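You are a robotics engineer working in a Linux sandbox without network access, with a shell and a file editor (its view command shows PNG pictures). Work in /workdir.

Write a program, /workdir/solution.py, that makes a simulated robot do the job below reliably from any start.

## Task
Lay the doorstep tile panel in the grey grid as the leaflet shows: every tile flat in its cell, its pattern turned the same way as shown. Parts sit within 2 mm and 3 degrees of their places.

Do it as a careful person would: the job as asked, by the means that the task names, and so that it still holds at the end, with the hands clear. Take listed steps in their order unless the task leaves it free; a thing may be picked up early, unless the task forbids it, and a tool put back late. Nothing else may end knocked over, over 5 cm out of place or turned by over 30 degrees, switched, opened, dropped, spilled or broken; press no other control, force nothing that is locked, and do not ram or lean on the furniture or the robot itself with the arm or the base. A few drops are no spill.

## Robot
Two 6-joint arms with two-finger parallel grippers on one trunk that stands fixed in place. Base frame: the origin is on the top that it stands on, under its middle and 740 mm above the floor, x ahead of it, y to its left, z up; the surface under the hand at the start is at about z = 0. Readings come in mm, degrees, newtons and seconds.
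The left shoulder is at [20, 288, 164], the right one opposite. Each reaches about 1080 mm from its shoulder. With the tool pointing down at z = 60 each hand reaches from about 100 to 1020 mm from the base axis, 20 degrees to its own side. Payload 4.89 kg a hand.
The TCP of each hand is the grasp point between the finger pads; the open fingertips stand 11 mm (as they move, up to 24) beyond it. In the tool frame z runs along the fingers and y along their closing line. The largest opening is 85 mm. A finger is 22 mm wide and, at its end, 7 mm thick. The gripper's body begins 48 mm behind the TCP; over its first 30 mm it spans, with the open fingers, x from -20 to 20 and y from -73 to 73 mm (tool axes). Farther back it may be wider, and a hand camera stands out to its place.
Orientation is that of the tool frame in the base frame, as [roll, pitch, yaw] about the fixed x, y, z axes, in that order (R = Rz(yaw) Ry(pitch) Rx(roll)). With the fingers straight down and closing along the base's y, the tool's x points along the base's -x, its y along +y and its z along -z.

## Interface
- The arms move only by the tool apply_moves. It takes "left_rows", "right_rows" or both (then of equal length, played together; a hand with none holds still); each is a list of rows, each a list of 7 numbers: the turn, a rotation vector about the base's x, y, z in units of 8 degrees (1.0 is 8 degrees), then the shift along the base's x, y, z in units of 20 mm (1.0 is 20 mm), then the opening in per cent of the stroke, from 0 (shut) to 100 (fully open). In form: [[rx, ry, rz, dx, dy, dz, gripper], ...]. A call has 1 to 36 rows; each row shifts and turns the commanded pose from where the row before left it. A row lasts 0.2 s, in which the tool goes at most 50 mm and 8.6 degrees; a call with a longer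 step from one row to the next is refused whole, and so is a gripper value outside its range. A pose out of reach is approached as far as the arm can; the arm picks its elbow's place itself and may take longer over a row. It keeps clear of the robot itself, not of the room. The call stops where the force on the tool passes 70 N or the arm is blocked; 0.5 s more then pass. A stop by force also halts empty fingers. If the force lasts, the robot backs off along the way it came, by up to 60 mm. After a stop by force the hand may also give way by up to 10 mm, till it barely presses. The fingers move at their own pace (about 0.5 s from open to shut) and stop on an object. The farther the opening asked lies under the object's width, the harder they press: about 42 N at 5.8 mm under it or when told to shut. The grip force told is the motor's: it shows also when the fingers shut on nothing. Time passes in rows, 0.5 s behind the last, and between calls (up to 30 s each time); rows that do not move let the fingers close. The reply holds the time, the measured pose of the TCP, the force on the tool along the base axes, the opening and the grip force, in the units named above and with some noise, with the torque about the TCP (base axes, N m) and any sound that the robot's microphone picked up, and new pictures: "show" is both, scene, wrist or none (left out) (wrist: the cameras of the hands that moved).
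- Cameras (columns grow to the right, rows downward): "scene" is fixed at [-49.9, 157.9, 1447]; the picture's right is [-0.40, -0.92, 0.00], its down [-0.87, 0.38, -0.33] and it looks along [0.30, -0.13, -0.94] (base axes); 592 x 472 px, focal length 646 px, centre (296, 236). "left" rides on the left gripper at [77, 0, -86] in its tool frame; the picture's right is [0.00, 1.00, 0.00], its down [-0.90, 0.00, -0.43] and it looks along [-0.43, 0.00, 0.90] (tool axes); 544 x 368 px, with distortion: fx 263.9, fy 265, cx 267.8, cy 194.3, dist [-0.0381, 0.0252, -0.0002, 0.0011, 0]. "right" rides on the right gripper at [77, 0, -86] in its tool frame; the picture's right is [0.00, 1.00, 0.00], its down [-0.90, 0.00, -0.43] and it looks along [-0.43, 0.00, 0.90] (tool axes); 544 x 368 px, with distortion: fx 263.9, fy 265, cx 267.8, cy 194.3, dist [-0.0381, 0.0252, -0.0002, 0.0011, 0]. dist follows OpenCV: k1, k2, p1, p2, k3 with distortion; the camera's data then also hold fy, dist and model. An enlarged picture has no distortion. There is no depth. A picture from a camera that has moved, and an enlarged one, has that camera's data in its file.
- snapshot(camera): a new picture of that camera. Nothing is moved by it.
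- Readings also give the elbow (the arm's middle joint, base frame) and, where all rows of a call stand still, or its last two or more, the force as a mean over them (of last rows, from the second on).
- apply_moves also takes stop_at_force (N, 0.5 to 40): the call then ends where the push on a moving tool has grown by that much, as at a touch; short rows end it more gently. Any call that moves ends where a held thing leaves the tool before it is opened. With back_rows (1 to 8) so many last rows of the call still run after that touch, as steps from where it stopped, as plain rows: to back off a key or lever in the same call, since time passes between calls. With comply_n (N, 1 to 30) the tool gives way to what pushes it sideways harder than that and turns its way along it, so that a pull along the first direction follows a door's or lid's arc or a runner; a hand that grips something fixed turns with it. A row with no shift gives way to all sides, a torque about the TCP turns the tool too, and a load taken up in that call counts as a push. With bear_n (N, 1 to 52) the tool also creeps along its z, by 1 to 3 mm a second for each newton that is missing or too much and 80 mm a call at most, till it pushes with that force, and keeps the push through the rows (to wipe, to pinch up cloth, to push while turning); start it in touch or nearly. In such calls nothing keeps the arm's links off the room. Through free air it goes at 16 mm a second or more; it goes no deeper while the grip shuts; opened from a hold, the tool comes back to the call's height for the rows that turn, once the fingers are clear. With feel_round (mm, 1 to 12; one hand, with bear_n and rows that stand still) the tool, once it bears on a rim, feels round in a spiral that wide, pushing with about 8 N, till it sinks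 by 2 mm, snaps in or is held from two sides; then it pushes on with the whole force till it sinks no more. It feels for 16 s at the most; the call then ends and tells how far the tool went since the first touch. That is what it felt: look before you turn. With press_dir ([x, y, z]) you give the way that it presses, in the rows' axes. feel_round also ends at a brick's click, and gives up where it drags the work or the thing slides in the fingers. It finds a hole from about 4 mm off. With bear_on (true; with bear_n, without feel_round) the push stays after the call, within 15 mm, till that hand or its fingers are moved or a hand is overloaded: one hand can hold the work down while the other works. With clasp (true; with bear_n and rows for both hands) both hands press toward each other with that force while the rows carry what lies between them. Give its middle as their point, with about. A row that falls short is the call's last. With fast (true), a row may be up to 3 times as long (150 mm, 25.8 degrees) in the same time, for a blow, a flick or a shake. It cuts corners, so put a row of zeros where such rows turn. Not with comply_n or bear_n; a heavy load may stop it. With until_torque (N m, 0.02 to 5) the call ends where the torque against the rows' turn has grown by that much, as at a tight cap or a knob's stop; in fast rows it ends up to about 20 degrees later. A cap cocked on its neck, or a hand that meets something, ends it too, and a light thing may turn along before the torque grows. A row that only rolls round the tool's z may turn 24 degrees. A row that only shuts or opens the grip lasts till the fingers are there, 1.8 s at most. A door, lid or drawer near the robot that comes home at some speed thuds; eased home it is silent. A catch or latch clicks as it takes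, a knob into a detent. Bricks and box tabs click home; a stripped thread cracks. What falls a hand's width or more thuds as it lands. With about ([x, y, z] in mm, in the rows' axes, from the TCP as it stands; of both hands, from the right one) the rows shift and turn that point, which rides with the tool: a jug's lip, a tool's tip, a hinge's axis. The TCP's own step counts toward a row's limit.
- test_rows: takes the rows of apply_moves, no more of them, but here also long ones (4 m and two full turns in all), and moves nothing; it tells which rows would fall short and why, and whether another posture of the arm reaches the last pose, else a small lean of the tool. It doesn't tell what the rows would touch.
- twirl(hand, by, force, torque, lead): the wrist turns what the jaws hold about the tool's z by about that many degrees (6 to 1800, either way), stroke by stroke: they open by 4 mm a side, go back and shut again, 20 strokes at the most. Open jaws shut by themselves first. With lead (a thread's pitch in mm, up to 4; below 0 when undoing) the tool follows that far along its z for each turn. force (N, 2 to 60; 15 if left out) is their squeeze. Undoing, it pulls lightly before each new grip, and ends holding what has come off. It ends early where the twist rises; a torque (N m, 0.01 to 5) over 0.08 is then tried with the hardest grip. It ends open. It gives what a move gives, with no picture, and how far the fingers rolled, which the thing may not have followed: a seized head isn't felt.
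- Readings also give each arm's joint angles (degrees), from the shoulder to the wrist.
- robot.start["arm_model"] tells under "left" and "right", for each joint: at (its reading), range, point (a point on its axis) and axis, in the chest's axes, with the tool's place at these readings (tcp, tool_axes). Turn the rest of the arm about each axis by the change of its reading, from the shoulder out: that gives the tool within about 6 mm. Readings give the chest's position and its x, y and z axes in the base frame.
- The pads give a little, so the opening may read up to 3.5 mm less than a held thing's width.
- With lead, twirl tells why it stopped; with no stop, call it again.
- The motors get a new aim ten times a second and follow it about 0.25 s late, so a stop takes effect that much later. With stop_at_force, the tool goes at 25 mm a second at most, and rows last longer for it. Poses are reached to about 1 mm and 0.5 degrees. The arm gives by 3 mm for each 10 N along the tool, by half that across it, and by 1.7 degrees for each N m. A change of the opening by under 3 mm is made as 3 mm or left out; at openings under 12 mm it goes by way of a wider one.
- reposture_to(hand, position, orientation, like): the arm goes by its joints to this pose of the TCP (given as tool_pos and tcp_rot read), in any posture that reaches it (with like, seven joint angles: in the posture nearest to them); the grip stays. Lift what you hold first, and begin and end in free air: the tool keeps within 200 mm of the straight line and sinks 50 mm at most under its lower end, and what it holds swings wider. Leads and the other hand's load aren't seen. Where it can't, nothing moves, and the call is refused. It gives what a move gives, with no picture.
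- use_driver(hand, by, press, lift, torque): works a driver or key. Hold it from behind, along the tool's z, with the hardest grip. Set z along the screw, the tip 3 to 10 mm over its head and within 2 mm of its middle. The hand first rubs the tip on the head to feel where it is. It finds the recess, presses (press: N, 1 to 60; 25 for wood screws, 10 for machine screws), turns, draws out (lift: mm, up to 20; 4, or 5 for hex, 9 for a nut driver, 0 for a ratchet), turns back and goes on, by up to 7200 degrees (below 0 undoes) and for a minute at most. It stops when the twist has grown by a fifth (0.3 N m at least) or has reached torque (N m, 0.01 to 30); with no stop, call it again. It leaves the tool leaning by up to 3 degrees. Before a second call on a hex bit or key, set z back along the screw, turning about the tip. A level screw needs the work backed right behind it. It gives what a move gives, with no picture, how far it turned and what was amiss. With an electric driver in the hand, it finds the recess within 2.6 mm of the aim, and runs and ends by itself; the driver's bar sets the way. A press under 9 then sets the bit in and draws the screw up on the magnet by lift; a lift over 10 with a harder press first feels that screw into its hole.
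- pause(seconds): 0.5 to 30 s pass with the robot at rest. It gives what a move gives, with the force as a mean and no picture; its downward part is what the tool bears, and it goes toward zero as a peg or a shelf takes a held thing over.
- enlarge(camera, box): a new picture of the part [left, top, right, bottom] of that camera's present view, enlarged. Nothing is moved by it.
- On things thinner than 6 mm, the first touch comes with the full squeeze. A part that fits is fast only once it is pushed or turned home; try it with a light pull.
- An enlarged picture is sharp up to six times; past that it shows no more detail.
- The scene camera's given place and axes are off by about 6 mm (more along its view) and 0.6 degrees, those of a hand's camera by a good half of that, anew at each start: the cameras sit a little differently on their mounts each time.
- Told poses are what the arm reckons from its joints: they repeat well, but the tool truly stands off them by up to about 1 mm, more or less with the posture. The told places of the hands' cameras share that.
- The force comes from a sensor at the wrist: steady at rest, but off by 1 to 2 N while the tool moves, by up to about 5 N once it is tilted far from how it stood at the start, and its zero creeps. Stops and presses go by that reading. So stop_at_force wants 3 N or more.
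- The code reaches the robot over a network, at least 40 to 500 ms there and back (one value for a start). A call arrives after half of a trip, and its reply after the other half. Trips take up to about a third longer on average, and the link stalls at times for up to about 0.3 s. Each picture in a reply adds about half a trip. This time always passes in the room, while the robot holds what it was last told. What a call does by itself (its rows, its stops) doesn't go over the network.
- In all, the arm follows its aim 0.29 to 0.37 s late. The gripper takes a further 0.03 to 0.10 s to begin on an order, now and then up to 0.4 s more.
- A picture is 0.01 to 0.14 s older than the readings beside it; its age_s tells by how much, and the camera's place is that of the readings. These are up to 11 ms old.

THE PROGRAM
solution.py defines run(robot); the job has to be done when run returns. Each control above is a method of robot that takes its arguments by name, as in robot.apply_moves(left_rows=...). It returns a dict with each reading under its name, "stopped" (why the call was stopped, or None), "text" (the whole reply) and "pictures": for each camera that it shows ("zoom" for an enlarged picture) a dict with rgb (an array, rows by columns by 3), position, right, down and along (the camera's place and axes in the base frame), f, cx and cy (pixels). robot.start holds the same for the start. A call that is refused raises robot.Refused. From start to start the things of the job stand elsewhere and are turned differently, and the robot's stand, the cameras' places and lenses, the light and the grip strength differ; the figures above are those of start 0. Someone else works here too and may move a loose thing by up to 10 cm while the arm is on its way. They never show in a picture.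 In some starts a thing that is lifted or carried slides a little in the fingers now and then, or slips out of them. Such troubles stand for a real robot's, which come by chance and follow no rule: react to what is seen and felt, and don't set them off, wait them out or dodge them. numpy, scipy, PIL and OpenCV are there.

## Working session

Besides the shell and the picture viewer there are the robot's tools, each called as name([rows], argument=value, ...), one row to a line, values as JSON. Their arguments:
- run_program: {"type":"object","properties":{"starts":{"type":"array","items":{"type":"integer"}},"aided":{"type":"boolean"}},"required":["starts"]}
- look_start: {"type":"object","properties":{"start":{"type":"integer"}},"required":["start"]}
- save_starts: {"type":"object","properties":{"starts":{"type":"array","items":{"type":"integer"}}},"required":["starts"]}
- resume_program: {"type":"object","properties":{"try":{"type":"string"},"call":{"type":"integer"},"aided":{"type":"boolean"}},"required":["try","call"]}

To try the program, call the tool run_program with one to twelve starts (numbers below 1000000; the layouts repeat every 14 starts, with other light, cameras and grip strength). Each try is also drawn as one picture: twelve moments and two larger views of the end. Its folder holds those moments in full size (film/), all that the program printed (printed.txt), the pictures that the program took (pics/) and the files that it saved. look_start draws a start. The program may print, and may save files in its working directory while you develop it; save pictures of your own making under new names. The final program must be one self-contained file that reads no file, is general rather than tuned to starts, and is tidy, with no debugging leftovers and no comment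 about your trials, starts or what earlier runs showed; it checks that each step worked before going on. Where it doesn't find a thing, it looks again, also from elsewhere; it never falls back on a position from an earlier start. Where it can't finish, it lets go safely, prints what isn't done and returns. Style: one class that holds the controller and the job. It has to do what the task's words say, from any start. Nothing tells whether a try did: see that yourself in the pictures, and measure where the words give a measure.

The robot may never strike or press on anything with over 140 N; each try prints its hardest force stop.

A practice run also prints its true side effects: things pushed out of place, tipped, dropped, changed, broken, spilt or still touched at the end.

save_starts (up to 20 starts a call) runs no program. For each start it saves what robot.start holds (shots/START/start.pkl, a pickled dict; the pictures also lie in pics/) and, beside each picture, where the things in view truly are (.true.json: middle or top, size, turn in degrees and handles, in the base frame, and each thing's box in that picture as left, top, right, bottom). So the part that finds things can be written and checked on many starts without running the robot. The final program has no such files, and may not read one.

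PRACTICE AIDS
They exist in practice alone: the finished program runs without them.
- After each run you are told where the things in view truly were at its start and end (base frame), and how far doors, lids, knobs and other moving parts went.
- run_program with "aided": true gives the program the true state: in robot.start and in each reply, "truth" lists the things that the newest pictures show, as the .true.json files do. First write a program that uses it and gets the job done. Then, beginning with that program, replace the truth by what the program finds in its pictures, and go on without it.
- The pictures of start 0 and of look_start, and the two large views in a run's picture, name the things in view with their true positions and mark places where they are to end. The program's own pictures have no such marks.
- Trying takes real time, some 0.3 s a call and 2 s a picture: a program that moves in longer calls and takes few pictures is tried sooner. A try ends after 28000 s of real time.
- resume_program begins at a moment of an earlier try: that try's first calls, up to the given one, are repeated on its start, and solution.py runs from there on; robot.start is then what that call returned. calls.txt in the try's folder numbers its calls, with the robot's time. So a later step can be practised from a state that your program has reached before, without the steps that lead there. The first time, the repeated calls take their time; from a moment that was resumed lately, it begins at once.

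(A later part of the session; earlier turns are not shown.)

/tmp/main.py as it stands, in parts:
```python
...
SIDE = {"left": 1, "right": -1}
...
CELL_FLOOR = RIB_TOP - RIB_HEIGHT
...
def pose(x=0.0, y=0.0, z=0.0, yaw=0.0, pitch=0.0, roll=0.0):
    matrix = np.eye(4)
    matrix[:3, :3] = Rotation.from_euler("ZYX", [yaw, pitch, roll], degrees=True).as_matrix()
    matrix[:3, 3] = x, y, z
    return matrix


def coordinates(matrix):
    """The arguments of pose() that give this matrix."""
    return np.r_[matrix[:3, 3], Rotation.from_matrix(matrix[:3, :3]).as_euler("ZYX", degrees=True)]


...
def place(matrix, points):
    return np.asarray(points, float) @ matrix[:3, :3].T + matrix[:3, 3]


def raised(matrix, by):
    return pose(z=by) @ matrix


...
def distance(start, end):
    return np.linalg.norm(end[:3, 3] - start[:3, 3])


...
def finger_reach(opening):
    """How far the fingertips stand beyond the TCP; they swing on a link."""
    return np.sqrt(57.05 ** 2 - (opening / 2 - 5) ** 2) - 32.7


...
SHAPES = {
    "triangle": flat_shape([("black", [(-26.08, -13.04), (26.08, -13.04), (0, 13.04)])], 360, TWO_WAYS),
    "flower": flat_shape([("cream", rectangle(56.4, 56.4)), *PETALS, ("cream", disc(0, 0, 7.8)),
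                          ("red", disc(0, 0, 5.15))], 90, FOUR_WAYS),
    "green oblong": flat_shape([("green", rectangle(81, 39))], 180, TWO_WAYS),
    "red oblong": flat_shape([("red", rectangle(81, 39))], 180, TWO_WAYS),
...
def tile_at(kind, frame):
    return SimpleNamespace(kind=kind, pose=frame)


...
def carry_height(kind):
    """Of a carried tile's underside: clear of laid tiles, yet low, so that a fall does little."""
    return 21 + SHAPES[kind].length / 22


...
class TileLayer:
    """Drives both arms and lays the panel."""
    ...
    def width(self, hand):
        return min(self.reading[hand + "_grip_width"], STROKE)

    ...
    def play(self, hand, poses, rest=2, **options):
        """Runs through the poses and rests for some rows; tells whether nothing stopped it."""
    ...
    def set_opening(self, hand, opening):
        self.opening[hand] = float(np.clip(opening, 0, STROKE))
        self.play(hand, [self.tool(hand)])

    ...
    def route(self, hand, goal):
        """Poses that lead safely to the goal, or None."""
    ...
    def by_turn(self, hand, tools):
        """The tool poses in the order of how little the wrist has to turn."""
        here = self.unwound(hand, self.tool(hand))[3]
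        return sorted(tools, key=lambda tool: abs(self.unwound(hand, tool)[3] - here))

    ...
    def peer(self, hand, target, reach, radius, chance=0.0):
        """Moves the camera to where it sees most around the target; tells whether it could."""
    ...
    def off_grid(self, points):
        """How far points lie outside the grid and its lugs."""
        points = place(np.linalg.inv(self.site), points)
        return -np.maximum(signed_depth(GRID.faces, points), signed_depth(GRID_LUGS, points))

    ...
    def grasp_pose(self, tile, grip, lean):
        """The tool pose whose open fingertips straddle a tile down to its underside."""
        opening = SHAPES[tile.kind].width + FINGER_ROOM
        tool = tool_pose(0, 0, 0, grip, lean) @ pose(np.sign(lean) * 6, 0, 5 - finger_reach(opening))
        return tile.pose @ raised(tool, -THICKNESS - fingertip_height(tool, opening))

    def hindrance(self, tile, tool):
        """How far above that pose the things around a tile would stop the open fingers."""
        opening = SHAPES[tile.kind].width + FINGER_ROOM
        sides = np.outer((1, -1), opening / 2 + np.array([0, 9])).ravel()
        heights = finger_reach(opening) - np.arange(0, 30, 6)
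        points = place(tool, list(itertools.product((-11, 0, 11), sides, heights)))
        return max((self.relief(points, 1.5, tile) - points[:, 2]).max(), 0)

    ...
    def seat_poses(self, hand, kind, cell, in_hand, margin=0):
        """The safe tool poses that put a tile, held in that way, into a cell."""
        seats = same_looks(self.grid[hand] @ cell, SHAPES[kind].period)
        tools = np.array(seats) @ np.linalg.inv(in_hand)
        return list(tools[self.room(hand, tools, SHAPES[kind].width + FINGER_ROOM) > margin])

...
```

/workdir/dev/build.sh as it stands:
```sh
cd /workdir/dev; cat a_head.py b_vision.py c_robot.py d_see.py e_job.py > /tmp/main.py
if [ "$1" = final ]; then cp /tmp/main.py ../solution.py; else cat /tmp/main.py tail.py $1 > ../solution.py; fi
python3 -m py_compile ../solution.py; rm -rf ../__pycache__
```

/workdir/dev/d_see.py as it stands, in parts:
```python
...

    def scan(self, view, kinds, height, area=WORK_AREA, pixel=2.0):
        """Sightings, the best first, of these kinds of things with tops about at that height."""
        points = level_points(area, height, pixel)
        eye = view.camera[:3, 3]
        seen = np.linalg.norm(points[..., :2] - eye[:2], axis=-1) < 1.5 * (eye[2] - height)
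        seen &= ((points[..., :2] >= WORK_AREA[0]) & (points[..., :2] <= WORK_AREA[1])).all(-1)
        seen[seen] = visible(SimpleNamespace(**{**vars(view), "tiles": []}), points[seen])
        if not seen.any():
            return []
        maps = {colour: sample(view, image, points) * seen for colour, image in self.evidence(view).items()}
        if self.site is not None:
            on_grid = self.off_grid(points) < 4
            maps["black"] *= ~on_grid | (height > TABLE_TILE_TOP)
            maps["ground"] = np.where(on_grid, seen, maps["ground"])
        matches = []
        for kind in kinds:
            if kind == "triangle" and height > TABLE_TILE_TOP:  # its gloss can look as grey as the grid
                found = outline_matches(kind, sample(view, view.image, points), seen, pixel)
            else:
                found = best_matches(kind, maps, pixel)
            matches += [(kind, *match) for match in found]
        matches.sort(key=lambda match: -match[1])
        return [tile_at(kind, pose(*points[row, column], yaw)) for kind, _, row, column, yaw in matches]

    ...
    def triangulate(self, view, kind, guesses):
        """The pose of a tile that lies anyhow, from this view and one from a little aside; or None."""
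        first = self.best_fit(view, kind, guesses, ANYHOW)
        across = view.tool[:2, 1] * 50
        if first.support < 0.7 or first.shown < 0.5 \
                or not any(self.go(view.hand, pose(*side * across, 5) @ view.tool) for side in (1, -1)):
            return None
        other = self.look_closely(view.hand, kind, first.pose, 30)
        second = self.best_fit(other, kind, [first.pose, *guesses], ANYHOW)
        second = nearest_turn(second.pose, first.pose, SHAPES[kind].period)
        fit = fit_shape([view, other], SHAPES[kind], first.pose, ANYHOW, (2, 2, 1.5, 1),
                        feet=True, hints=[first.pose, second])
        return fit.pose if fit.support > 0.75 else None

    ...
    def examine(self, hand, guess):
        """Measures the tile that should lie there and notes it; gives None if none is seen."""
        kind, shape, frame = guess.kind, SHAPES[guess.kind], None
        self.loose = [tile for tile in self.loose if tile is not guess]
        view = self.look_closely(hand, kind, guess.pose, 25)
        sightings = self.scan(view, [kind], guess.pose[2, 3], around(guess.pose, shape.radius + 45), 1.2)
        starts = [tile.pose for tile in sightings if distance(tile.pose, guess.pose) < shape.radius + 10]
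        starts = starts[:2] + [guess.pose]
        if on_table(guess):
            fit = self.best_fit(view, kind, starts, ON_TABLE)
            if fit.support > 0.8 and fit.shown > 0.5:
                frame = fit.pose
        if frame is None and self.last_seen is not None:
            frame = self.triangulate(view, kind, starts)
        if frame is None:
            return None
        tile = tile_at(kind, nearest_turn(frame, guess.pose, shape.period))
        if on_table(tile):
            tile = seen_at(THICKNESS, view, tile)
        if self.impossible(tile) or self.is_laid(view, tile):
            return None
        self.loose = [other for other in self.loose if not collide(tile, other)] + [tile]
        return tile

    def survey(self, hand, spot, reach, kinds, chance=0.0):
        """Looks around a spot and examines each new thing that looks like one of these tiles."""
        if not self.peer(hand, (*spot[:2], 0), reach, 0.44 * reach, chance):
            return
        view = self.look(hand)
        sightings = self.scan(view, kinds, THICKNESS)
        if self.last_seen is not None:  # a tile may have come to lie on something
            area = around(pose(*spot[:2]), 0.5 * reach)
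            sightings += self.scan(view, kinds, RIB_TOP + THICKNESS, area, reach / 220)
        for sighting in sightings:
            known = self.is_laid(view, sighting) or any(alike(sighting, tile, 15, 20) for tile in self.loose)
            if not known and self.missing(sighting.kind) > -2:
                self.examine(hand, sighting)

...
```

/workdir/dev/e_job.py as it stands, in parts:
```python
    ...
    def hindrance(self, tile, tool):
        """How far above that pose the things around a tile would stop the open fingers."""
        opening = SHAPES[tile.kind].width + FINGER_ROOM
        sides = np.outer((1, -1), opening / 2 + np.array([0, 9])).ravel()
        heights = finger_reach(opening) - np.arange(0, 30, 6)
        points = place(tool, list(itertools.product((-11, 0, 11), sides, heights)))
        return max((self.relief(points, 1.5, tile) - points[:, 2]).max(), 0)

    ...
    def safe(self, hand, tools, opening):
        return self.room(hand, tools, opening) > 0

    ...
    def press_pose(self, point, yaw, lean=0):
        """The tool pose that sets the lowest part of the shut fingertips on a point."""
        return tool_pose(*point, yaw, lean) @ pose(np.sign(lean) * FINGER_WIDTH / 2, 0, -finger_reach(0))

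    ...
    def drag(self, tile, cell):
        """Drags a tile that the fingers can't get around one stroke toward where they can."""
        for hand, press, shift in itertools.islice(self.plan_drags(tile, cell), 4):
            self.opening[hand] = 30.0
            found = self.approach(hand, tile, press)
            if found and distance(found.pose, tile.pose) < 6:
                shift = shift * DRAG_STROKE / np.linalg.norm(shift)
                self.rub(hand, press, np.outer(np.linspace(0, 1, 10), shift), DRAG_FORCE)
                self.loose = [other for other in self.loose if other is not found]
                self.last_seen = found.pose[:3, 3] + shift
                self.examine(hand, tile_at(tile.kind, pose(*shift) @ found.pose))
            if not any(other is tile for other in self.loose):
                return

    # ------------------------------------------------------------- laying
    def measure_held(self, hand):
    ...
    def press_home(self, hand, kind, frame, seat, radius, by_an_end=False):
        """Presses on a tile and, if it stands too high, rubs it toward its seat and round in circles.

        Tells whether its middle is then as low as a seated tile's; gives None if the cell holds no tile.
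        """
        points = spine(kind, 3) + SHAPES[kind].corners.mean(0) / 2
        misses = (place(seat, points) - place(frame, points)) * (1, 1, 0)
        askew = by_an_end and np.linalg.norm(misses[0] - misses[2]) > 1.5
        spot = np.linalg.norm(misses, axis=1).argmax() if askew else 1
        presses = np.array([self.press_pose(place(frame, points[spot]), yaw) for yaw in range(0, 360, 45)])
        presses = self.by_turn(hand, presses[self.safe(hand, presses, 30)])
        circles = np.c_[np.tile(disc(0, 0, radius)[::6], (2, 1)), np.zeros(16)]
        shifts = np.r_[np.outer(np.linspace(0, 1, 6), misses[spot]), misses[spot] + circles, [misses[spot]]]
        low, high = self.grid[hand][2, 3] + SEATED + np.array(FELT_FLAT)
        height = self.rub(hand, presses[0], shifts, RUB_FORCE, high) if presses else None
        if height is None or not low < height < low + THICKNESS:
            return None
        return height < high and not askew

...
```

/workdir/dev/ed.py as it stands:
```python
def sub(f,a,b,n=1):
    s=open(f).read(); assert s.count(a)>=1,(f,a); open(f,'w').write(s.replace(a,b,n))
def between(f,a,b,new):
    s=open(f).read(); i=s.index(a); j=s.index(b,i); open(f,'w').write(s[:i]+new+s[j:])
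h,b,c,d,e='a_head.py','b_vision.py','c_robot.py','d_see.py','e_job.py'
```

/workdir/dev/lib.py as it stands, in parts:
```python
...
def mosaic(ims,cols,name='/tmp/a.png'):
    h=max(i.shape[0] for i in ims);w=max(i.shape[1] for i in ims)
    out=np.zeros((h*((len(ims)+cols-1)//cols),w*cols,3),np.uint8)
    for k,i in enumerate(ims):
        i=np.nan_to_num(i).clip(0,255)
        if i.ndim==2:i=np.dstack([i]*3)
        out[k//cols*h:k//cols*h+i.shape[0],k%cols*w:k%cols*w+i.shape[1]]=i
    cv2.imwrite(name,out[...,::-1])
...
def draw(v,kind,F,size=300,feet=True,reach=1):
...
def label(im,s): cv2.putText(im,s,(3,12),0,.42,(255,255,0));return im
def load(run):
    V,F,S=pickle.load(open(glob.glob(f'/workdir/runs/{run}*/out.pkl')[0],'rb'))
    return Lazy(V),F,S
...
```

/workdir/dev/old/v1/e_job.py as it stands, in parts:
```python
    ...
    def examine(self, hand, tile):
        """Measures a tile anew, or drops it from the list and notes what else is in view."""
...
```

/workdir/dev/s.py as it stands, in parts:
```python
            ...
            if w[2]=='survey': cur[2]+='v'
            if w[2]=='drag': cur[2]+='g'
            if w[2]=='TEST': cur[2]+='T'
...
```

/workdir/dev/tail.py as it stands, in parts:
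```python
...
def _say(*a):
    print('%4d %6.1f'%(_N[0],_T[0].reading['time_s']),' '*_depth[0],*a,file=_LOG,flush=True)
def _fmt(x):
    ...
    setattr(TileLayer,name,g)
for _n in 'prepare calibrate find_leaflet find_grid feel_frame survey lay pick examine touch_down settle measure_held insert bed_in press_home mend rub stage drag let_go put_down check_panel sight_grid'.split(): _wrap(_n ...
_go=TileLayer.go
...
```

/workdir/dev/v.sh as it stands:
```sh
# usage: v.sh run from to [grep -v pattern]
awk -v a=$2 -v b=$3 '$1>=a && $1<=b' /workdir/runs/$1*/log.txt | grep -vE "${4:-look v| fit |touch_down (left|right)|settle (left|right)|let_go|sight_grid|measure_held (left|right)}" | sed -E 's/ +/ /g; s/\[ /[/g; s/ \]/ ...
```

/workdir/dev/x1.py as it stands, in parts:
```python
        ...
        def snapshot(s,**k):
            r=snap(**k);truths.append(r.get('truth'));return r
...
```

```bash
cd /workdir/dev; W=150 sh v.sh 020_start65 154 170 'XXX' | head -70
```

```text
 156 235.4 look v52
 156 235.4 examine left {triangle [243.6 49.3 23 -45 0 0.]}
 157 235.4 look v53
 157 235.4 fit triangle #139 sup 1 shown 1 [243.6 49 25 -44.3 6.7 -3.3] d [1 0.2 2 0.6 6.7 -3.3]
 160 238.6 look v54
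 160 238.6 fit triangle #140 sup 0.8 shown 1 [242 53.1 50.9 -47.8 -2.5 -3.4] d [-7 0.3 25.2 -4.1 -8.9 0.3]
 160 238.6 fit triangle #141 sup 0.8 shown 1 [241.6 53.5 52.9 -47 -1.3 7.5] d [-3.5 2 29.9 -2 -1.3 7.5]
 160 238.6 fit triangle #142 sup 0.8 shown 1 [241.9 53.1 51 -47.4 -2.7 0.8] d [-3.9 1.4 28 -2.4 -2.7 0.8]
 160 238.6 fit triangle #143 sup 0.8 shown 1 [242 53.1 50.9 -47.8 -2.4 -3.4] d [-7.7 0.5 25.1 -4.1 -8.9 0.3]
 160 238.6 fit triangle #144 sup 0.8 shown 1 [241.9 53.1 51 -47.4 -2.7 0.8] d [-3.7 2.2 28 -2.4 -2.7 0.8]
 160 238.6 fit triangle #145 sup 0.8 shown 1 [241.9 53.1 50.7 -47.7 -3.7 -1.7] d [-4.5 1.6 27.7 -2.7 -3.7 -1.7]
 160 238.6 fit triangle #146 sup 0.7 shown 1 [239.1 45.9 26.6 89.5 2.9 6.9] d [0 -2.6 1.1 -1.8 5.1 -0.3]
 160 238.6 fit triangle #147 sup 0.6 shown 1 [237.4 49.3 36.7 89.7 0.9 -2.8] d [2.7 -2.1 13.7 -0.2 0.9 -2.8]
 160 238.6 fit triangle #148 sup 0.7 shown 1 [237.1 53.1 57.2 89.1 -5.5 -1.2] d [6.7 -0.8 34.2 -0.8 -5.5 -1.2]
 160 238.6 fit triangle #149 sup 0.8 shown 1 [241 44.6 31.4 88.7 -4.7 7.9] d [-0.3 -3.5 6.1 -1.6 -2.5 0.7]
 160 238.6 fit triangle #150 sup 0.7 shown 1 [237.1 53.1 57.2 89.1 -5.6 -1.3] d [7.2 -1.4 34.2 -0.8 -5.6 -1.3]
 160 238.6 fit triangle #151 sup 0.8 shown 1 [241 44.5 30.7 88.7 -4.3 6.1] d [-1.1 -4.3 7.7 -1.2 -4.3 6.1]
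 160 238.6 fit triangle #152 sup 0.6 shown 1 [239.8 48.8 46.7 178.3 -24 -8.7] d [3.4 -8 21 -3.3 -16.8 -6.6]
 160 238.6 fit triangle #153 sup 0.5 shown 1 [239 47.7 36.1 175.3 -5.9 -7.3] d [0.5 -5.4 13.1 -4.6 -5.9 -7.3]
 160 238.6 fit triangle #154 sup 0.5 shown 1 [239.4 47.1 33.6 176.9 2.6 5.2] d [1.2 -5.1 10.6 -3 2.6 5.2]
 160 238.6 fit triangle #155 sup 0.4 shown 1 [239.7 48.9 49.2 174.3 -14.1 16.1] d [4.1 -8.9 23.4 -6.8 -6.8 17.6]
 160 238.6 fit triangle #156 sup 0.6 shown 1 [239.8 48.8 46.8 178.3 -24 -8.9] d [0.1 -7.2 23.8 -1.6 -24 -8.9]
 160 238.6 fit triangle #157 sup 0.6 shown 1 [239.5 46.9 35.5 -175.7 21.8 15.8] d [1.4 -5.5 12.5 4.2 21.8 15.8]
 160 238.6 fit triangle #158 sup 0.7 shown 1 [243.6 49.3 34.6 -43.5 -19.4 -13.5] d [-1.3 -0.3 9.4 -0.8 -26.1 -9.8]
 160 238.6 = examine None [262.2 106.2 139.2 29.7 19.9 -0.2] 
 160 238.6 = survey None [262.2 106.2 139.2 29.7 19.9 -0.2] 
 160 238.6 survey right [244.7 37.3 35.1] 300 [triangle] 0.2
 165 248.5 look v55
 165 248.5 examine right {triangle [37 -171 12 -144 0 0.]}
 166 248.5 look v56
 166 248.5 fit triangle #159 sup 0.4 shown 1 [30.5 -169.2 12 -138.6 0 -0.] d [5.6 -1.7 0 3.4 0 -0.]
 166 248.5 fit triangle #160 sup 0 shown 1 [34.8 -168.2 12 -145.5 -0 0] d [0.1 -3.4 -0 -1.5 -0 0]
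 166 248.5 fit triangle #161 sup 0.4 shown 1 [30.5 -169.2 12 -138.6 0 -0.] d [0.8 -3 -0 3.4 0 -0.]
 166 248.5 fit triangle #162 sup 0.4 shown 1 [30.5 -169.2 12 -138.6 0 -0.] d [-0.5 -6.6 -0 5.3 0 -0.]
 166 248.5 fit triangle #163 sup 0.4 shown 0.7 [34 -161.1 12 -3.6 -0 -0.] d [0.2 -1.6 0 3.4 -0 -0.]
 166 248.5 fit triangle #164 sup 0.4 shown 0.8 [30.1 -164.5 12 -3.6 0 -0.] d [-4.7 -1.9 0 5.4 0 -0.]
 166 248.5 fit triangle #165 sup 0.4 shown 0.8 [30.1 -164.5 12 -3.5 0 0.] d [-0.6 -1.1 0 3.5 0 0.]
 166 248.5 fit triangle #166 sup 0.4 shown 0.8 [30.1 -164.5 12 -3.5 0 0.] d [-2.4 2.3 -0 5.4 0 0.]
 166 248.5 fit triangle #167 sup 0.4 shown 0.8 [27 -167.2 12 86.3 -0 -0.] d [-4.2 1.5 0 3.4 -0 -0.]
 166 248.5 fit triangle #168 sup 0.4 shown 0.8 [27 -167.2 12 86.3 -0 -0.] d [-0.8 3 0 5.3 -0 -0.]
 166 248.5 fit triangle #169 sup 0.4 shown 0.8 [27 -167.2 12 86.3 -0 -0.] d [0 -0.9 0 3.4 -0 -0.]
 166 248.5 fit triangle #170 sup 0.4 shown 0.8 [27 -167.2 12 86.3 -0 -0.] d [3.4 0.7 0 5.3 -0 -0.]
 166 248.5 fit triangle #171 sup 0.5 shown 1 [34.4 -165.5 12.4 -135.6 14.6 -2.9] d [0.3 -2.2 0.4 6.4 14.6 -2.9]
 166 248.5 fit triangle #172 sup 0.4 shown 0.8 [39.2 -163.2 6.6 -138.7 3.1 1.1] d [-6.4 -4.9 -5.3 5.3 3.1 1.1]
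 166 248.5 fit triangle #173 sup 0.5 shown 1 [34.3 -166.2 11.5 -135.1 16.8 4.8] d [-3.9 -3 -0.4 6.9 16.8 4.8]
 166 248.5 fit triangle #174 sup 0.5 shown 1 [32.9 -167.3 10.3 -135.5 15 -1.9] d [-3.6 -6.7 -1.6 8.4 15 -1.9]
 166 248.5 fit triangle #175 sup 0.4 shown 0.8 [33.5 -161.4 13.1 -3 -8.1 -7.9] d [-0.1 -1.9 1.1 4 -8.1 -7.9]
 166 248.5 fit triangle #176 sup 0.4 shown 0.8 [32.6 -162.3 12.6 -2.4 -11.9 -10.4] d [-2.6 0.4 0.6 6.5 -11.9 -10.4]
 166 248.5 fit triangle #177 sup 0.4 shown 0.8 [31.8 -163.3 11.5 -2.4 -11.9 -10.8] d [0.8 0.2 -0.4 4.6 -11.9 -10.8]
 166 248.5 fit triangle #178 sup 0.4 shown 0.8 [31.2 -164.1 10.7 -2.4 -11.9 -10.9] d [-1.4 2.9 -1.2 6.5 -11.9 -10.9]
 166 248.5 fit triangle #179 sup 0.4 shown 0.8 [29.5 -164.4 12.1 90.3 -15.4 -2.5] d [-1.1 -0.5 0.1 7.4 -15.4 -2.5]
 166 248.5 fit triangle #180 sup 0.3 shown 0.8 [29.8 -164.8 12.7 86.9 1.8 -12.7] d [1.9 0.6 0.7 5.9 1.8 -12.7]
 166 248.5 fit triangle #181 sup 0.3 shown 0.8 [28.7 -165.9 11.9 85.6 7 -14] d [1.5 -2.4 -0 2.7 7 -14]
 166 248.5 fit triangle #182 sup 0.4 shown 0.8 [27.5 -166.8 9.6 90 -15.2 -1.9] d [3.9 0.3 -2.3 9 -15.2 -1.9]
 166 248.5 = examine None [245.3 41.7 201.3 -90.2 5.1 -0.1] 
 166 248.5 examine right {triangle [243.3 52.3 23 -37.5 0 0.]}
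 167 248.5 look v57
 167 248.5 fit triangle #183 sup 0.9 shown 1 [244.1 50.7 27.3 -45.5 10.7 -2.8] d [-0.8 -0.1 4.3 -0.5 10.7 -2.8]
 170 253.2 look v58
 170 253.2 fit triangle #184 sup 1 shown 1 [245.9 51.7 28.4 -45 11.2 -2] d [0.3 1.9 1.2 0.4 0.5 0.7]
 170 253.2 fit triangle #185 sup 0.8 shown 1 [243.8 48.4 16.5 -43.9 7.2 -7] d [3.4 -1.2 -10.4 1.4 -3.5 -4.4]
 170 253.2 = examine {triangle [243.8 48.4 16.5 -43.9 7.2 -7]} [295.7 41.1 206 -90.2 5.2 -0.1] 
 170 253.2 = survey None [295.7 41.1 206 -90.2 5.2 -0.1] 
 170 253.2 drag {triangle [243.8 48.4 16.5 -43.9 7.2 -7]} [-31.2 -31.2 7 135 0 0.]
 170 253.2 = drag None 
 170 253.2 drag {triangle [243.8 48.4 16.5 -43.9 7.2 -7]} [-31.2 -31.2 7 135 0 0.]
 170 253.2 = drag None 
 170 253.2 pick {triangle [247.3 -361.5 12 -146.8 0 0.]} [-31.2 -31.2 7 135 0 0.] {hand=right way=[right, 180, 15] tool=[246.2 -362.2 24.4 33.1 15 0.]
```

```bash
cd /workdir/dev; cat > /tmp/p.py <<'E'
exec(open('lib.py').read())
V,F,S=load('020_start65')
T=pose(234,42,23,1)@pose(9,9,0,-45)
ims=[]
for vi,fi in ((53,139),(54,140),(57,183),(58,184)):
    v=V[vi]; ims.append(label(draw(v,'triangle',F[fi][3],300),f'v{vi} fit{fi}'))
for vi in (53,54,57,58):
    v=V[vi]; ims.append(label(draw(v,'triangle',T if vi<55 else F[185][3],300),f'v{vi} '+('true' if vi<55 else 'joint')))
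    print(vi,v.hand,v.camera[:3,3])
print(S['grid']['left'][:3,3],S['grid']['right'][:3,3])
mosaic(ims,4)
E
python3 /tmp/p.py
```

```text
53 left [248.74  43.01 238.56]
54 left [223.94  86.11 243.56]
57 right [247.14 114.05 296.45]
58 right [297.84 113.85 300.95]
[270.18  38.55  11.45] [270.97  39.91  11.63]
```

View /tmp/a.png

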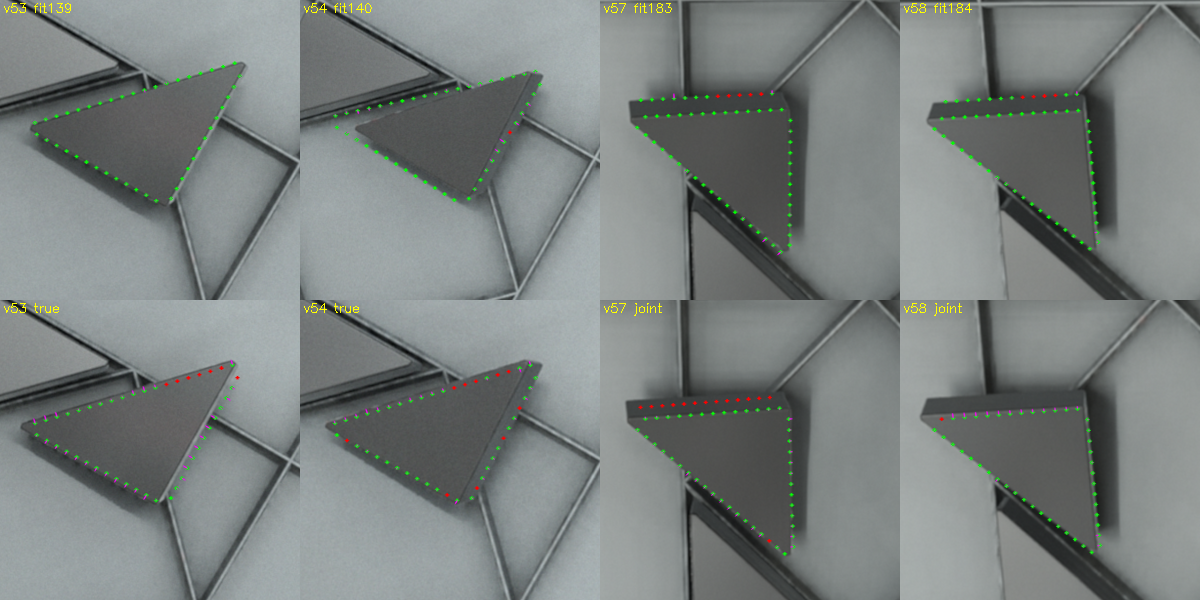

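```bash
cd /workdir/dev; W=175 sh v.sh 020_start64 666 730 'look v| fit |touch_down (left|right)|settle|let_go|sight_grid|measure_held|put_down|rub|examine (left|right)' | uniq | head -50; echo; W=150 sh v.sh 020_start60 722 800 'look v|touch_down (left|right)|settle|let_go|measure_held|put_down|rub|fit grid|sight_grid' | uniq | head -70
```

```text
 666 1009.4 = press_home True [382.5 -23 105.8 180 0.4 0.] 
 666 1009.4 = bed_in True [382.5 -23 105.8 180 0.4 0.] 
 666 1009.4 = lay True 
 666 1009.4 lay fan [63 -63 7 -90 0 0.]
 666 1009.4 pick {fan [474 463.7 12 -68.5 0 0.]} [63 -63 7 -90 0 0.] {hand=left way=[left, 0, 0] tool=[474 463.7 20.1 -68.5 0 0.] room=69 direct=True effort=1391.3}
 670 1013.6 = examine {fan [473.4 465.4 12 -68.8 0 0.]} [473.1 464.5 85 -68.8 0 -0.3] 
 672 1018.6 = touch_down -0.1 [473.6 465.5 20.1 -68.8 -0.1 0.2] 
 675 1023.3 = pick {hand=left way=[left, 0, 0] tool=[473.4 465.4 20.1 -68.8 0 0.] room=69 direct=True effort=593} [473.3 465.2 53 -68.8 0 -0.3] 
 675 1023.3 insert left [63 -63 7 -90 0 0.]
 677 1023.3 STOP stopped in row 12 (left hand): the held thing left the tool; the commanded pose is now the measured one
 677 1026.5 GO FAILED left [382.3 101.1 53.2 -0.1 -0 -0.3] [390.6 136.1 52.6 -6.6 -0.1 0.1] stopped in row 12 (left hand): the held thing left the tool; the commanded pose is 
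 677 1026.5 = insert False [390.6 136.1 52.6 -6.6 -0.1 0.1] 
 679 1030.1 survey left [390.7 137.2 34] 240 [fan] 0
 683 1034.5 = examine {fan [402.8 192 12 37.7 0 0.]} [366.7 95.8 134 -120 19.8 0.] 
 683 1034.5 = survey None [366.7 95.8 134 -120 19.8 0.] 
 683 1034.5 pick {fan [402.8 192 12 37.7 0 0.]} [63 -63 7 -90 0 0.] {hand=left way=[left, 180, 0] tool=[402.8 192 20.1 -142.2 0 0.] room=69 direct=True effort=362.9}
 687 1038.4 = examine {fan [402.7 192.2 12 37.7 0 0.]} [402.4 191.4 85.2 -142.1 0.1 0.2] 
 689 1042.1 = touch_down 6 [403.4 192.9 26.3 -142.6 0.3 -0.2] 
 690 1044.2 = pick None [403 192.7 91.3 -142.6 -0.1 -0.3] 
 690 1044.2 pick {fan [402.7 192.2 12 37.7 0 0.]} [63 -63 7 -90 0 0.] {hand=left way=[left, 270, 0] tool=[402.7 192.2 20.1 -52.2 0 0.] room=69 direct=True effort=367.8}
 694 1048 = examine {fan [402.1 192.1 12 37.6 0 0.]} [403 193 84.7 -52.1 -0 -0.] 
 696 1051.7 = touch_down 5.5 [402.4 191.8 25.7 -52.6 0 -0.1] 
 697 1053.8 = pick None [402.4 191.8 90.8 -52.6 0 -0.] 
 697 1053.8 pick {fan [402.1 192.1 12 37.6 0 0.]} [63 -63 7 -90 0 0.] {hand=left way=[left, 0, 0] tool=[402.1 192.1 20.1 37.6 0 0.] room=69 direct=True effort=366.4}
 701 1057.6 = examine {fan [402.2 191.2 12 37.6 0 0.]} [402.5 191.7 85 37.6 0 0.2] 
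 703 1061.1 = touch_down 10.1 [402.7 191.2 30.5 37.5 0.3 -0.4] 
 704 1063.2 = pick None [402.4 191.7 95.6 37.5 0.2 -0.3] 
 704 1063.2 pick {fan [402.2 191.2 12 37.6 0 0.]} [63 -63 7 -90 0 0.] {hand=right way=[right, 0, 0] tool=[402.2 191.2 20.1 37.6 0 0.] room=69 direct=True effort=1689.9}
 710 1071.8 = examine {fan [403.2 191.6 12 37.5 0 0.]} [400.7 192.2 85.9 37.5 0.2 -0.1] 
 712 1075.3 = touch_down 11.2 [403.5 191.5 31.3 37.5 -0.1 -0.] 
 713 1077.4 = pick None [402.8 191.3 96.2 37.4 -0.2 0.1] 
 713 1077.4 pick {fan [403.2 191.6 12 37.5 0 0.]} [63 -63 7 -90 0 0.] {hand=right way=[right, 180, 0] tool=[403.2 191.6 20.1 -142.4 0 0.] room=12.2 direct=True effort=546.6}
 717 1083.4 = examine {fan [403.2 191.3 12 37.8 0 0.]} [403.1 191.3 85.2 -142.3 0.2 0.] 
 719 1086.8 = touch_down 11.3 [403.2 191.4 31.4 -141.9 0.1 0.] 
 720 1088.9 = pick None [402.9 191 96.2 -141.9 0.2 0.] 
 720 1088.9 pick {fan [403.2 191.3 12 37.8 0 0.]} [63 -63 7 -90 0 0.] {hand=right way=[right, 180, 15] tool=[404.7 192.5 22.3 -142.1 15 0.] room=13.6 direct=False effort=2403.
 724 1090.7 = examine {fan [403.3 191.3 12 37.9 0 0.]} [391.7 182.3 85.3 -142.3 14.7 -0.2] 
 726 1095.5 = touch_down 0.5 [404.9 193.1 22.8 -142.3 15 0.1] 
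 729 1100.3 = pick {hand=right way=[right, 180, 15] tool=[404.8 192.5 22.3 -142 15 0.] room=13.2 direct=False effort=2423.8} [404.9 192 48.2 -141.8 15 0.1] 
 729 1100.3 stage right [63 -63 7 -90 0 0.]

 723 1163.5 = press_home True [349.5 -139.1 106.6 -90.1 0.2 0.] 
 723 1163.5 press_home left triangle [351.3 -77.7 18.2 -44.8 0.2 0.1] [351.3 -77.7 18.2 -44.8 0.2 0.1] 1.5
 727 1170.5 = touch_down 17.3 [350 -79.2 41.5 -90.1 -0.1 0.3] 
 729 1174.8 = press_home True [349.9 -79.4 106.2 -89.7 -0.1 0.3] 
 729 1174.8 press_home left triangle [288.8 -77.8 18.2 45.1 -0.1 0.2] [288.8 -77.8 18.2 45.1 -0.1 0.2] 1.5
 733 1181.5 = touch_down 17.2 [290 -79.2 41.4 -89.7 0 0.3] 
 735 1185.5 = press_home True [290 -79.1 106.7 -89.7 -0.1 0.3] 
 735 1185.5 mend left fan [-63 63 7 90 0 0.]
 737 1188.7 bed_in left fan [-63 63 7 90 0 0.]
 739 1188.7 fit fan #268 sup 1 shown 1 [257.1 -172.5 18.7 179.8 0 -0.1] d [0.3 -0 0.1 -0.2 0 -0.]
 739 1188.7 press_home left fan [257.5 -172.6 18.6 -179.9 0 -0] [257.5 -172.6 18.6 -179.9 0 -0] 1.5 False
 739 1188.7 GO FAILED left [257.5 -172.6 67.7 -45 0 0.] [298.5 -196.9 102.8 -30.1 20 0.] None [-0.2]
 740 1191.1 = press_home None [298.5 -196.9 102.8 -30.1 20 0.] 
 740 1191.1 = bed_in False [298.5 -196.9 102.8 -30.1 20 0.] 
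 740 1191.1 = mend False [298.5 -196.9 102.8 -30.1 20 0.] 
 740 1191.1 = check_panel None 
 740 1191.1 lay fan [-63 63 7 90 0 0.]
 740 1191.1 survey right [258.1 -173.4 18.4] 240 [fan] 0
 745 1200.5 examine right {fan [259 -171 12 -175.8 0 0.]}
 746 1200.5 fit fan #269 sup 0.7 shown 1 [258.7 -171.7 13.2 -179.3 0.1 -0] d [-0.3 0.2 1.2 0.6 0.1 -0]
 746 1200.5 fit fan #270 sup 0.7 shown 1 [258.7 -171.7 13.2 -179.3 0.1 -0] d [0.2 0.7 1.2 -3.5 0.1 -0]
 746 1200.5 fit fan #271 sup 0.9 shown 1 [256.9 -173.6 22.4 -179.7 -2.7 0.9] d [1.4 2 10.4 0.2 -2.7 0.9]
 749 1204.7 fit fan #272 sup 0.9 shown 1 [257.3 -172.6 21.1 -179.9 -0.3 1.1] d [-0.4 -1 -1.3 -0.2 2.4 0.2]
 749 1204.7 fit fan #273 sup 0.9 shown 1 [257.6 -172.7 19.3 179.8 1.8 2.] d [-0.7 -0.9 -3.1 -0.4 4.5 1]
 749 1204.7 = examine {fan [257.6 -172.7 19.3 179.8 1.8 2.]} [243.4 -124.8 147.4 30 4.9 -0.1] 
 749 1204.7 = survey None [243.4 -124.8 147.4 30 4.9 -0.1] 
 749 1204.7 mend right fan [-63 63 7 90 0 0.]
 751 1207.3 bed_in right fan [-63 63 7 90 0 0.]
 753 1207.3 fit fan #275 sup 1 shown 1 [257.6 -173 19 -179.8 0.5 0.1] d [0.3 0 0.1 -0.2 0 0.]
 753 1207.3 press_home right fan [258 -172.9 18.9 -179.6 0.5 0.1] [258 -172.9 18.9 -179.6 0.5 0.1] 1.5 False
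 757 1215.2 = touch_down 18.2 [258.1 -173 42.4 45.1 -0.1 0.2] 
 759 1219.4 = press_home True [258 -173.2 107.1 45.1 -0.2 0.2] 
 759 1219.4 = bed_in True [258 -173.2 107.1 45.1 -0.2 0.2] 
 759 1219.4 = mend True [258 -173.2 107.1 45.1 -0.2 0.2] 
 759 1219.4 = lay True 
 759 1219.4 check_panel
 763 1222.3 fit flower #277 sup 1 shown 1 [321.5 -109.8 19.6 135.3 0.3 0] d [-0.2 -0.2 0.4 0 -0 -0]
 764 1222.3 fit green oblong #278 sup 1 shown 1 [321.9 -172.6 19.8 -179.6 0.2 0.3] d [-0.3 -0.2 0.2 -0 0 0.]
 765 1222.3 fit green oblong #279 sup 1 shown 1 [320.6 -47.6 19.2 0.5 -0.2 -0.2] d [-0.1 -0.8 0.3 0.1 0 0.1]
 766 1222.3 fit red oblong #280 sup 0.9 shown 1 [258.1 -110.6 18.8 90.5 0.3 -0.2] d [-0.4 0.1 -0.1 0.1 -0 -0]
 767 1222.3 fit red oblong #281 sup 0.8 shown 1 [384.4 -109.8 19.7 -89.4 -0.3 0.2] d [0.4 0.1 0.2 0.2 0 0]
 768 1222.3 fit sawtooth #282 sup 1 shown 1 [321.9 -208 19.6 -179.5 0.2 0.3] d [-0 0.2 -0.2 0 0 -0]
 769 1222.3 fit sawtooth #283 sup 1 shown 0.5 [320.6 -11.7 18.6 0.3 -0.2 -0.4] d [0 0.1 0 -0 0 -0]
 770 1222.3 fit fan #284 sup 1 shown 0.5 [258 -47.9 18.7 90.4 0.3 -0.2] d [-0.6 -0.2 0 0.1 -0 0.]
 771 1222.3 fit fan #285 sup 1 shown 1 [384.3 -172.3 20.1 -89.6 -0.3 0.2] d [-0 -0.2 0.2 -0 -0 0]
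 772 1222.3 fit fan #286 sup 1 shown 0.4 [383.6 -47 19.1 1.1 -0.2 -0.3] d [-0.1 -0.5 0 0.7 -0 0]
 773 1222.3 fit fan #287 sup 1 shown 1 [258.4 -173.3 19.4 -179.8 0.2 0.3] d [0.1 0.1 0 -0.2 0 -0.]
 773 1222.3 press_home right triangle [290.1 -141.3 19.3 135.3 0.4 0.1] [290.1 -141.3 19.3 135.3 0.4 0.1] 1.5
 777 1234 = touch_down 18.1 [292.3 -139.6 42.3 90.3 -0.2 -0.1] 
 779 1238.2 = press_home True [291.7 -140 107.3 90.3 -0.2 -0.1] 
 779 1238.2 press_home right triangle [352.7 -140.9 19.5 -134.6 -0.1 0.4] [352.7 -140.9 19.5 -134.6 -0.1 0.4] 1.5
 783 1245.3 = touch_down 18.3 [351.3 -139.2 42.5 90 0 0.1] 
 785 1249.6 = press_home True [351.5 -139 107 90 0 0.1] 
 785 1249.6 press_home right triangle [352.3 -78.3 19.1 -44.6 -0.4 -0.1] [352.3 -78.3 19.1 -44.6 -0.4 -0.1] 1.5
 789 1256.4 = touch_down 18.1 [351.4 -79.4 42.3 90 -0.1 0.1] 
 791 1260.6 = press_home True [350.9 -79.9 107.5 90 0.1 -0.1] 
 791 1260.6 press_home right triangle [289.7 -78.7 18.9 45.3 0.1 -0.4] [289.7 -78.7 18.9 45.3 0.1 -0.4] 1.5
 795 1267.2 = touch_down 18 [291.5 -79.6 42.2 90 0.1 -0.1] 
 797 1271.4 = press_home True [292 -80.5 106.9 90 -0.2 0.2] 
 797 1271.4 mend right fan [63 -63 7 -90 0 0.]
 799 1273.7 bed_in right fan [63 -63 7 -90 0 0.]
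```

```bash
cd /workdir/dev; cat > /tmp/p.py <<'E'
exec(open('lib.py').read())
V,F,S=load('020_start64')
t=TileLayer.__new__(TileLayer);vars(t).update(S);t.loose=[]
print(coordinates(t.site))
tile=tile_at('fan',pose(402.7,192.2,12,37.7))
for g in (0,90):
    tool=t.grasp_pose(tile,g,0)
    op=53
    pts=place(tool,list(itertools.product(np.linspace(-11,11,5),[op/2,op/2+4.5,op/2+9,-op/2,-op/2-4.5,-op/2-9],[finger_reach(op)])))
    print(g,t.hindrance(tile,tool),t.off_grid(pts).reshape(5,6))
E
python3 /tmp/p.py; cat x3.py; grep -n "other is not" *_*.py
```

```text
[319.86  39.08  11.94  89.86   0.01  -0.07]
0 0.0 [[59.8  59.12 56.36 17.94 16.75 19.51]
 [56.42 54.77 52.01 14.57 12.41 15.17]
 [53.05 50.43 47.67 11.19  8.07 10.83]
 [48.85 46.09 43.33  7.82  4.27  6.48]
 [44.5  41.74 38.98  4.45  0.89  2.14]]
90 0.0 [[24.55 21.79 19.03 57.07 59.83 62.59]
 [20.21 17.45 14.69 52.72 55.48 58.24]
 [15.86 13.1  10.34 48.38 51.14 53.9 ]
 [11.52  8.76  6.   44.03 46.8  49.56]
 [ 7.18  4.42  1.66 39.69 42.45 45.21]]
_rng=np.random.default_rng(int(_tm.time()*1000)%100000+__import__('os').getpid());_ins=TileLayer.insert;_dropped=set()
def _ins2(self,hand,cell):
    held=self.held[hand];key=cell.tobytes()
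    if key in _dropped or _rng.random()>(1 if held.kind=='triangle' else .6):
        _dropped.add(key);return _ins(self,hand,cell)
    _dropped.add(key)
    tool=raised(self.by_turn(hand,self.seat_poses(hand,held.kind,cell,held.in_hand))[0],22)
    for k in range(20):
        r=_rng.choice([3,20,60,100]);g=pose(*_rng.normal(size=2)*r)@tool@pose(yaw=_rng.normal()*r*.6)
        if self.off_grid(g[:3,3])<15 and self.go(hand,g): break
    _say('STRESS DROP',held.kind,_fmt(self.tool(hand)@held.in_hand),r)
    w=SHAPES[held.kind].width;self.set_opening(hand,w+4);self.set_opening(hand,w-10)
    T=self.robot.snapshot(camera=hand).get('truth') or []
    _say('  truth',[(x['centre'],x['yaw']) for x in T if np.hypot(*(self.tool(hand)[:2,3]-x['centre'][:2]))<45 and held.kind.split()[0] in x['name']])
    return False
TileLayer.insert=_ins2
e_job.py:86:            self.loose = [other for other in others if other is not tile]
e_job.py:179:        self.loose = [other for other in self.loose if other is not tile]
e_job.py:238:                self.loose = [other for other in self.loose if other is not found]
e_job.py:379:                self.loose = [other for other in self.loose if other is not tile]
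e_job.py:410:                self.laid = [other for other in self.laid if other is not tile]
```

```bash
cd /workdir/dev; python3 - <<'E'
exec(open('ed.py').read())
sub(d,'''    def scan(self, view,''','''    def forget(self, tile):
        self.loose = [other for other in self.loose if other is not tile]

    def scan(self, view,''')
sub(d,'''        self.loose = [tile for tile in self.loose if tile is not guess]
''','''        self.forget(guess)
''')
sub(d,'''        across = view.tool[:2, 1] * 50
''','''        across = view.tool[:2, 1] * np.clip(distance(view.camera, first.pose) / 3, 50, 90)
''')
sub(d,'''    def survey(self, hand,''','''    def remeasure(self, tile):
        """Measures a tile once more, from nearby and from any side."""
        self.last_seen = tile.pose[:3, 3]
        for hand in sorted(self.grid, key=lambda hand: -SIDE[hand] * self.last_seen[1]):
            if self.peer(hand, self.last_seen, 170, SHAPES[tile.kind].radius, 0.25):
                self.examine(hand, tile)
                return

    def survey(self, hand,''')
sub(e,'''        self.loose = [other for other in self.loose if other is not tile]
        if self.holding''','''        self.forget(tile)
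        if self.holding''')
sub(e,'''                self.loose = [other for other in self.loose if other is not found]
''','''                self.forget(found)
''')
sub(e,'''                self.loose = [other for other in self.loose if other is not tile]
                if self.mend''','''                self.forget(tile)
                if self.mend''')
sub(e,'''            self.loose = [other for other in others if other is not tile]
''','''            self.forget(tile)
''')
sub(e,'''            if not any(other is tile for other in self.loose):
                return
''','''            if not any(other is tile for other in self.loose):
                return
        self.remeasure(tile)
''')
sub(e,'''opening / 2 + np.array([0, 9])''','''opening / 2 + np.array([0, 4.5, 9])''')
sub(e,'''        presses = np.array([self.press_pose(place(frame, points[spot]), yaw) for yaw in range(0, 360, 45)])
        presses = self.by_turn(hand, presses[self.safe(hand, presses, 30)])
''','''        presses = [self.press_pose(place(frame, points[spot]), yaw) for yaw in range(0, 360, 45)]
        presses = self.by_turn(hand, [press for press in presses
                                      if self.safe(hand, [press, raised(press, 25)], self.width(hand)).all()])
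''')
sub('tail.py','stage drag let_go','stage drag remeasure let_go')
sub('s.py',"            if w[2]=='drag'","            if w[2]=='remeasure': cur[2]+='R'\n            if w[2]=='drag'")
E
sh build.sh; sed -n '/def drag/,/remeasure/p' e_job.py
```

```text
    def drag(self, tile, cell):
        """Drags a tile that the fingers can't get around one stroke toward where they can."""
        for hand, press, shift in itertools.islice(self.plan_drags(tile, cell), 4):
            self.opening[hand] = 30.0
            found = self.approach(hand, tile, press)
            if found and distance(found.pose, tile.pose) < 6:
                shift = shift * DRAG_STROKE / np.linalg.norm(shift)
                self.rub(hand, press, np.outer(np.linspace(0, 1, 10), shift), DRAG_FORCE)
                self.forget(found)
                self.last_seen = found.pose[:3, 3] + shift
                self.examine(hand, tile_at(tile.kind, pose(*shift) @ found.pose))
            if not any(other is tile for other in self.loose):
                return
        self.remeasure(tile)
```

run_program(starts=[65], aided=true)

```text
start 65: the program ran to its end; ended at 1067 s after 744 calls; force stops 0; side effects: none; picture: runs/021_start65/film.png
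truly, at the start (base frame, mm): flower tile middle [414.0, -208.0, 6.0], turned -43.0 degrees; black triangle tile middle [206.0, 225.0, 6.0], turned -165.0 degrees; black triangle tile middle [117.0, 51.0, 6.0], turned 125.0 degrees; black triangle tile middle [139.0, -87.0, 6.0], turned 73.0 degrees; red oblong tile middle [65.0, 293.0, 6.0], turned -60.0 degrees; green oblong tile middle [-6.0, -245.0, 6.0], turned -86.0 degrees; red oblong tile middle [220.0, -207.0, 6.0], turned -170.0 degrees; green oblong tile middle [348.0, 338.0, 6.0], turned 180.0 degrees; blue fan tile middle [396.0, 200.0, 6.0], turned -118.0 degrees; blue fan tile middle [553.0, 292.0, 6.0], turned 12.0 degrees; blue fan tile middle [426.0, 19.0, 6.0], turned -80.0 degrees; sawtooth border tile middle [383.0, -383.0, 6.0], turned -13.0 degrees; sawtooth border tile middle [316.0, 487.0, 6.0], turned 13.0 degrees; leaflet middle [588.0, 13.0, 133.0], turned -91.0 degrees
truly, at the end (base frame, mm): flower tile middle [270.0, 39.0, 12.0], turned -45.0 degrees; black triangle tile middle [248.0, 63.0, 12.0], turned 90.0 degrees; black triangle tile middle [292.0, 17.0, 12.0], turned -90.0 degrees; black triangle tile middle [247.0, 17.0, 12.0], turned 179.0 degrees; black triangle tile middle [292.0, 63.0, 12.0], turned -1.0 degrees; red oblong tile middle [333.0, 40.0, 12.0], turned -90.0 degrees; green oblong tile middle [270.0, 103.0, 12.0], turned 0.0 degrees; red oblong tile middle [207.0, 40.0, 12.0], turned -90.0 degrees; green oblong tile middle [270.0, -23.0, 12.0], turned 180.0 degrees; blue fan tile middle [207.0, 103.0, 12.0], turned 90.0 degrees; blue fan tile middle [333.0, -23.0, 12.0], turned -90.0 degrees; blue fan tile middle [333.0, 103.0, 12.0], turned 1.0 degrees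; blue fan tile middle [207.0, -23.0, 12.0], turned 180.0 degrees; sawtooth border tile middle [270.0, -58.0, 12.0], turned -90.0 degrees; sawtooth border tile middle [270.0, 138.0, 12.0], turned 90.0 degrees
Lost hold of a tile (triangle).
Lost hold of a tile (green oblong).
```

```bash
cd /workdir/dev; python3 s.py 021_start65; W=150 sh v.sh 021_start65 147 200 'look v| fit |touch_down|settle|let_go|sight_grid|measure_held|put_down|rub' | head -24
```

```text
021_start65 tri@166:psp!0vpr gre@315:p!Ir fan@645:gpspr check@704
 156 225.7 = insert True [300.5 7.9 38 43.8 0 0.1] 
 158 229.4 bed_in right triangle [-31.2 -31.2 7 135 0 0.]
 160 229.4 press_home right triangle [302.5 7.9 18.4 -135.5 0 -0.4] [302.5 7.9 18.4 -135.5 0 -0.4] 1.5 False
 166 239.2 = press_home True [300.9 9.4 106.8 45.3 0 0.1] 
 166 239.2 = bed_in True [300.9 9.4 106.8 45.3 0 0.1] 
 166 239.2 = lay True 
 166 239.2 lay triangle [31.2 -31.2 7 -135 0 0.]
 166 239.2 pick {triangle [246.9 -361.4 12 -147 0 0.]} [31.2 -31.2 7 -135 0 0.] {hand=right way=[right, 180, 15] tool=[245.8 -362.1 24.4 32.9 15 0.] r
 169 242.3 examine right {triangle [246.9 -361.4 12 -147 0 0.]}
 170 242.3 = examine {triangle [250.4 -362.3 12 -147.3 0 0.]} [259.7 -352.9 87.2 32.9 14.9 -0.2] 
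 178 257.3 = pick {hand=right way=[right, 180, 15] tool=[249.3 -363 24.4 32.6 15 0.] room=10.5 direct=False effort=2420.9} [248.8 -363.1 50.3 32.4 15 
 178 257.3 stage right [31.2 -31.2 7 -135 0 0.]
 183 266.1 = stage None [338.1 -354.9 90 32.4 15 -0.] 
 183 266.1 pick {triangle [329.9 -359.9 11.9 -147.3 0 0.]} [31.2 -31.2 7 -135 0 0.] {hand=right way=[right, 180, 0] tool=[329.9 -359.9 22.3 32.6 0 -0.
 186 267.8 examine right {triangle [329.9 -359.9 11.9 -147.3 0 0.]}
 187 267.8 = examine {triangle [330.8 -361.3 12 -148 0 0.]} [330.9 -359.4 87.7 32.8 0 -0.2] 
 192 275.2 STOP stopped in row 5 (right hand): the held thing left the tool; the commanded pose is now the measured one
 194 280.2 = pick None [330.3 -361.5 120.1 32.2 -0.3 0.1] 
 194 280.2 survey right [330.7 -361.4 34.7] 240 [triangle] 0
 197 282.2 examine right {triangle [335 -371 12 -152 0 0.]}
 198 282.2 = examine {triangle [334.5 -370.2 12 -150.3 0 0.]} [371.7 -337.1 134.1 30 19.9 -0.] 
 198 282.2 examine right {triangle [371 -441 12 -104 0 0.]}
```

```bash
cd /workdir/dev; cat > x4.py <<'E'
_rng=np.random.default_rng(int(_tm.time()*1000)%100000+__import__('os').getpid());_ins=TileLayer.insert;_dropped={}
def _ins2(self,hand,cell):
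    held=self.held[hand];key=cell.tobytes();n=_dropped[key]=_dropped.get(key,0)+1
    if n>(3 if held.kind=='triangle' else 1) or (held.kind!='triangle' and _rng.random()>.5):
        return _ins(self,hand,cell)
    tool=raised(self.by_turn(hand,self.seat_poses(hand,held.kind,cell,held.in_hand))[0],carry_height(held.kind)-CELL_FLOOR)
    P=self.route(hand,tool)
    if P is None: return _ins(self,hand,cell)
    near=[i for i in range(len(P)) if self.off_grid(P[i][:3,3])<25]
    k=int(_rng.choice(near));w=SHAPES[held.kind].width
    P=[*P]+[P[-1]]*2
    if k>24:
        if not self.play(hand,P[:k-20]): return False
        P=P[k-20:];k=20
    rows=self.rows(hand,P[:k+3])
    for r in rows[max(k-1,0):]: r[6]=100*(w+4)/85
    self.reading=self.robot.apply_moves(**{hand+'_rows':rows})
    _say('STRESS DROP',held.kind,_fmt(self.tool(hand)@held.in_hand))
    self.set_opening(hand,w-10)
    T=self.robot.snapshot(camera=hand).get('truth') or []
    _say('  truth',[(x['centre'],x['yaw']) for x in T if np.hypot(*(self.tool(hand)[:2,3]-x['centre'][:2]))<75 and held.kind.split()[0] in x['name']])
    return False
TileLayer.insert=_ins2
E
sh build.sh x4.py
```

```text
(no output)
```

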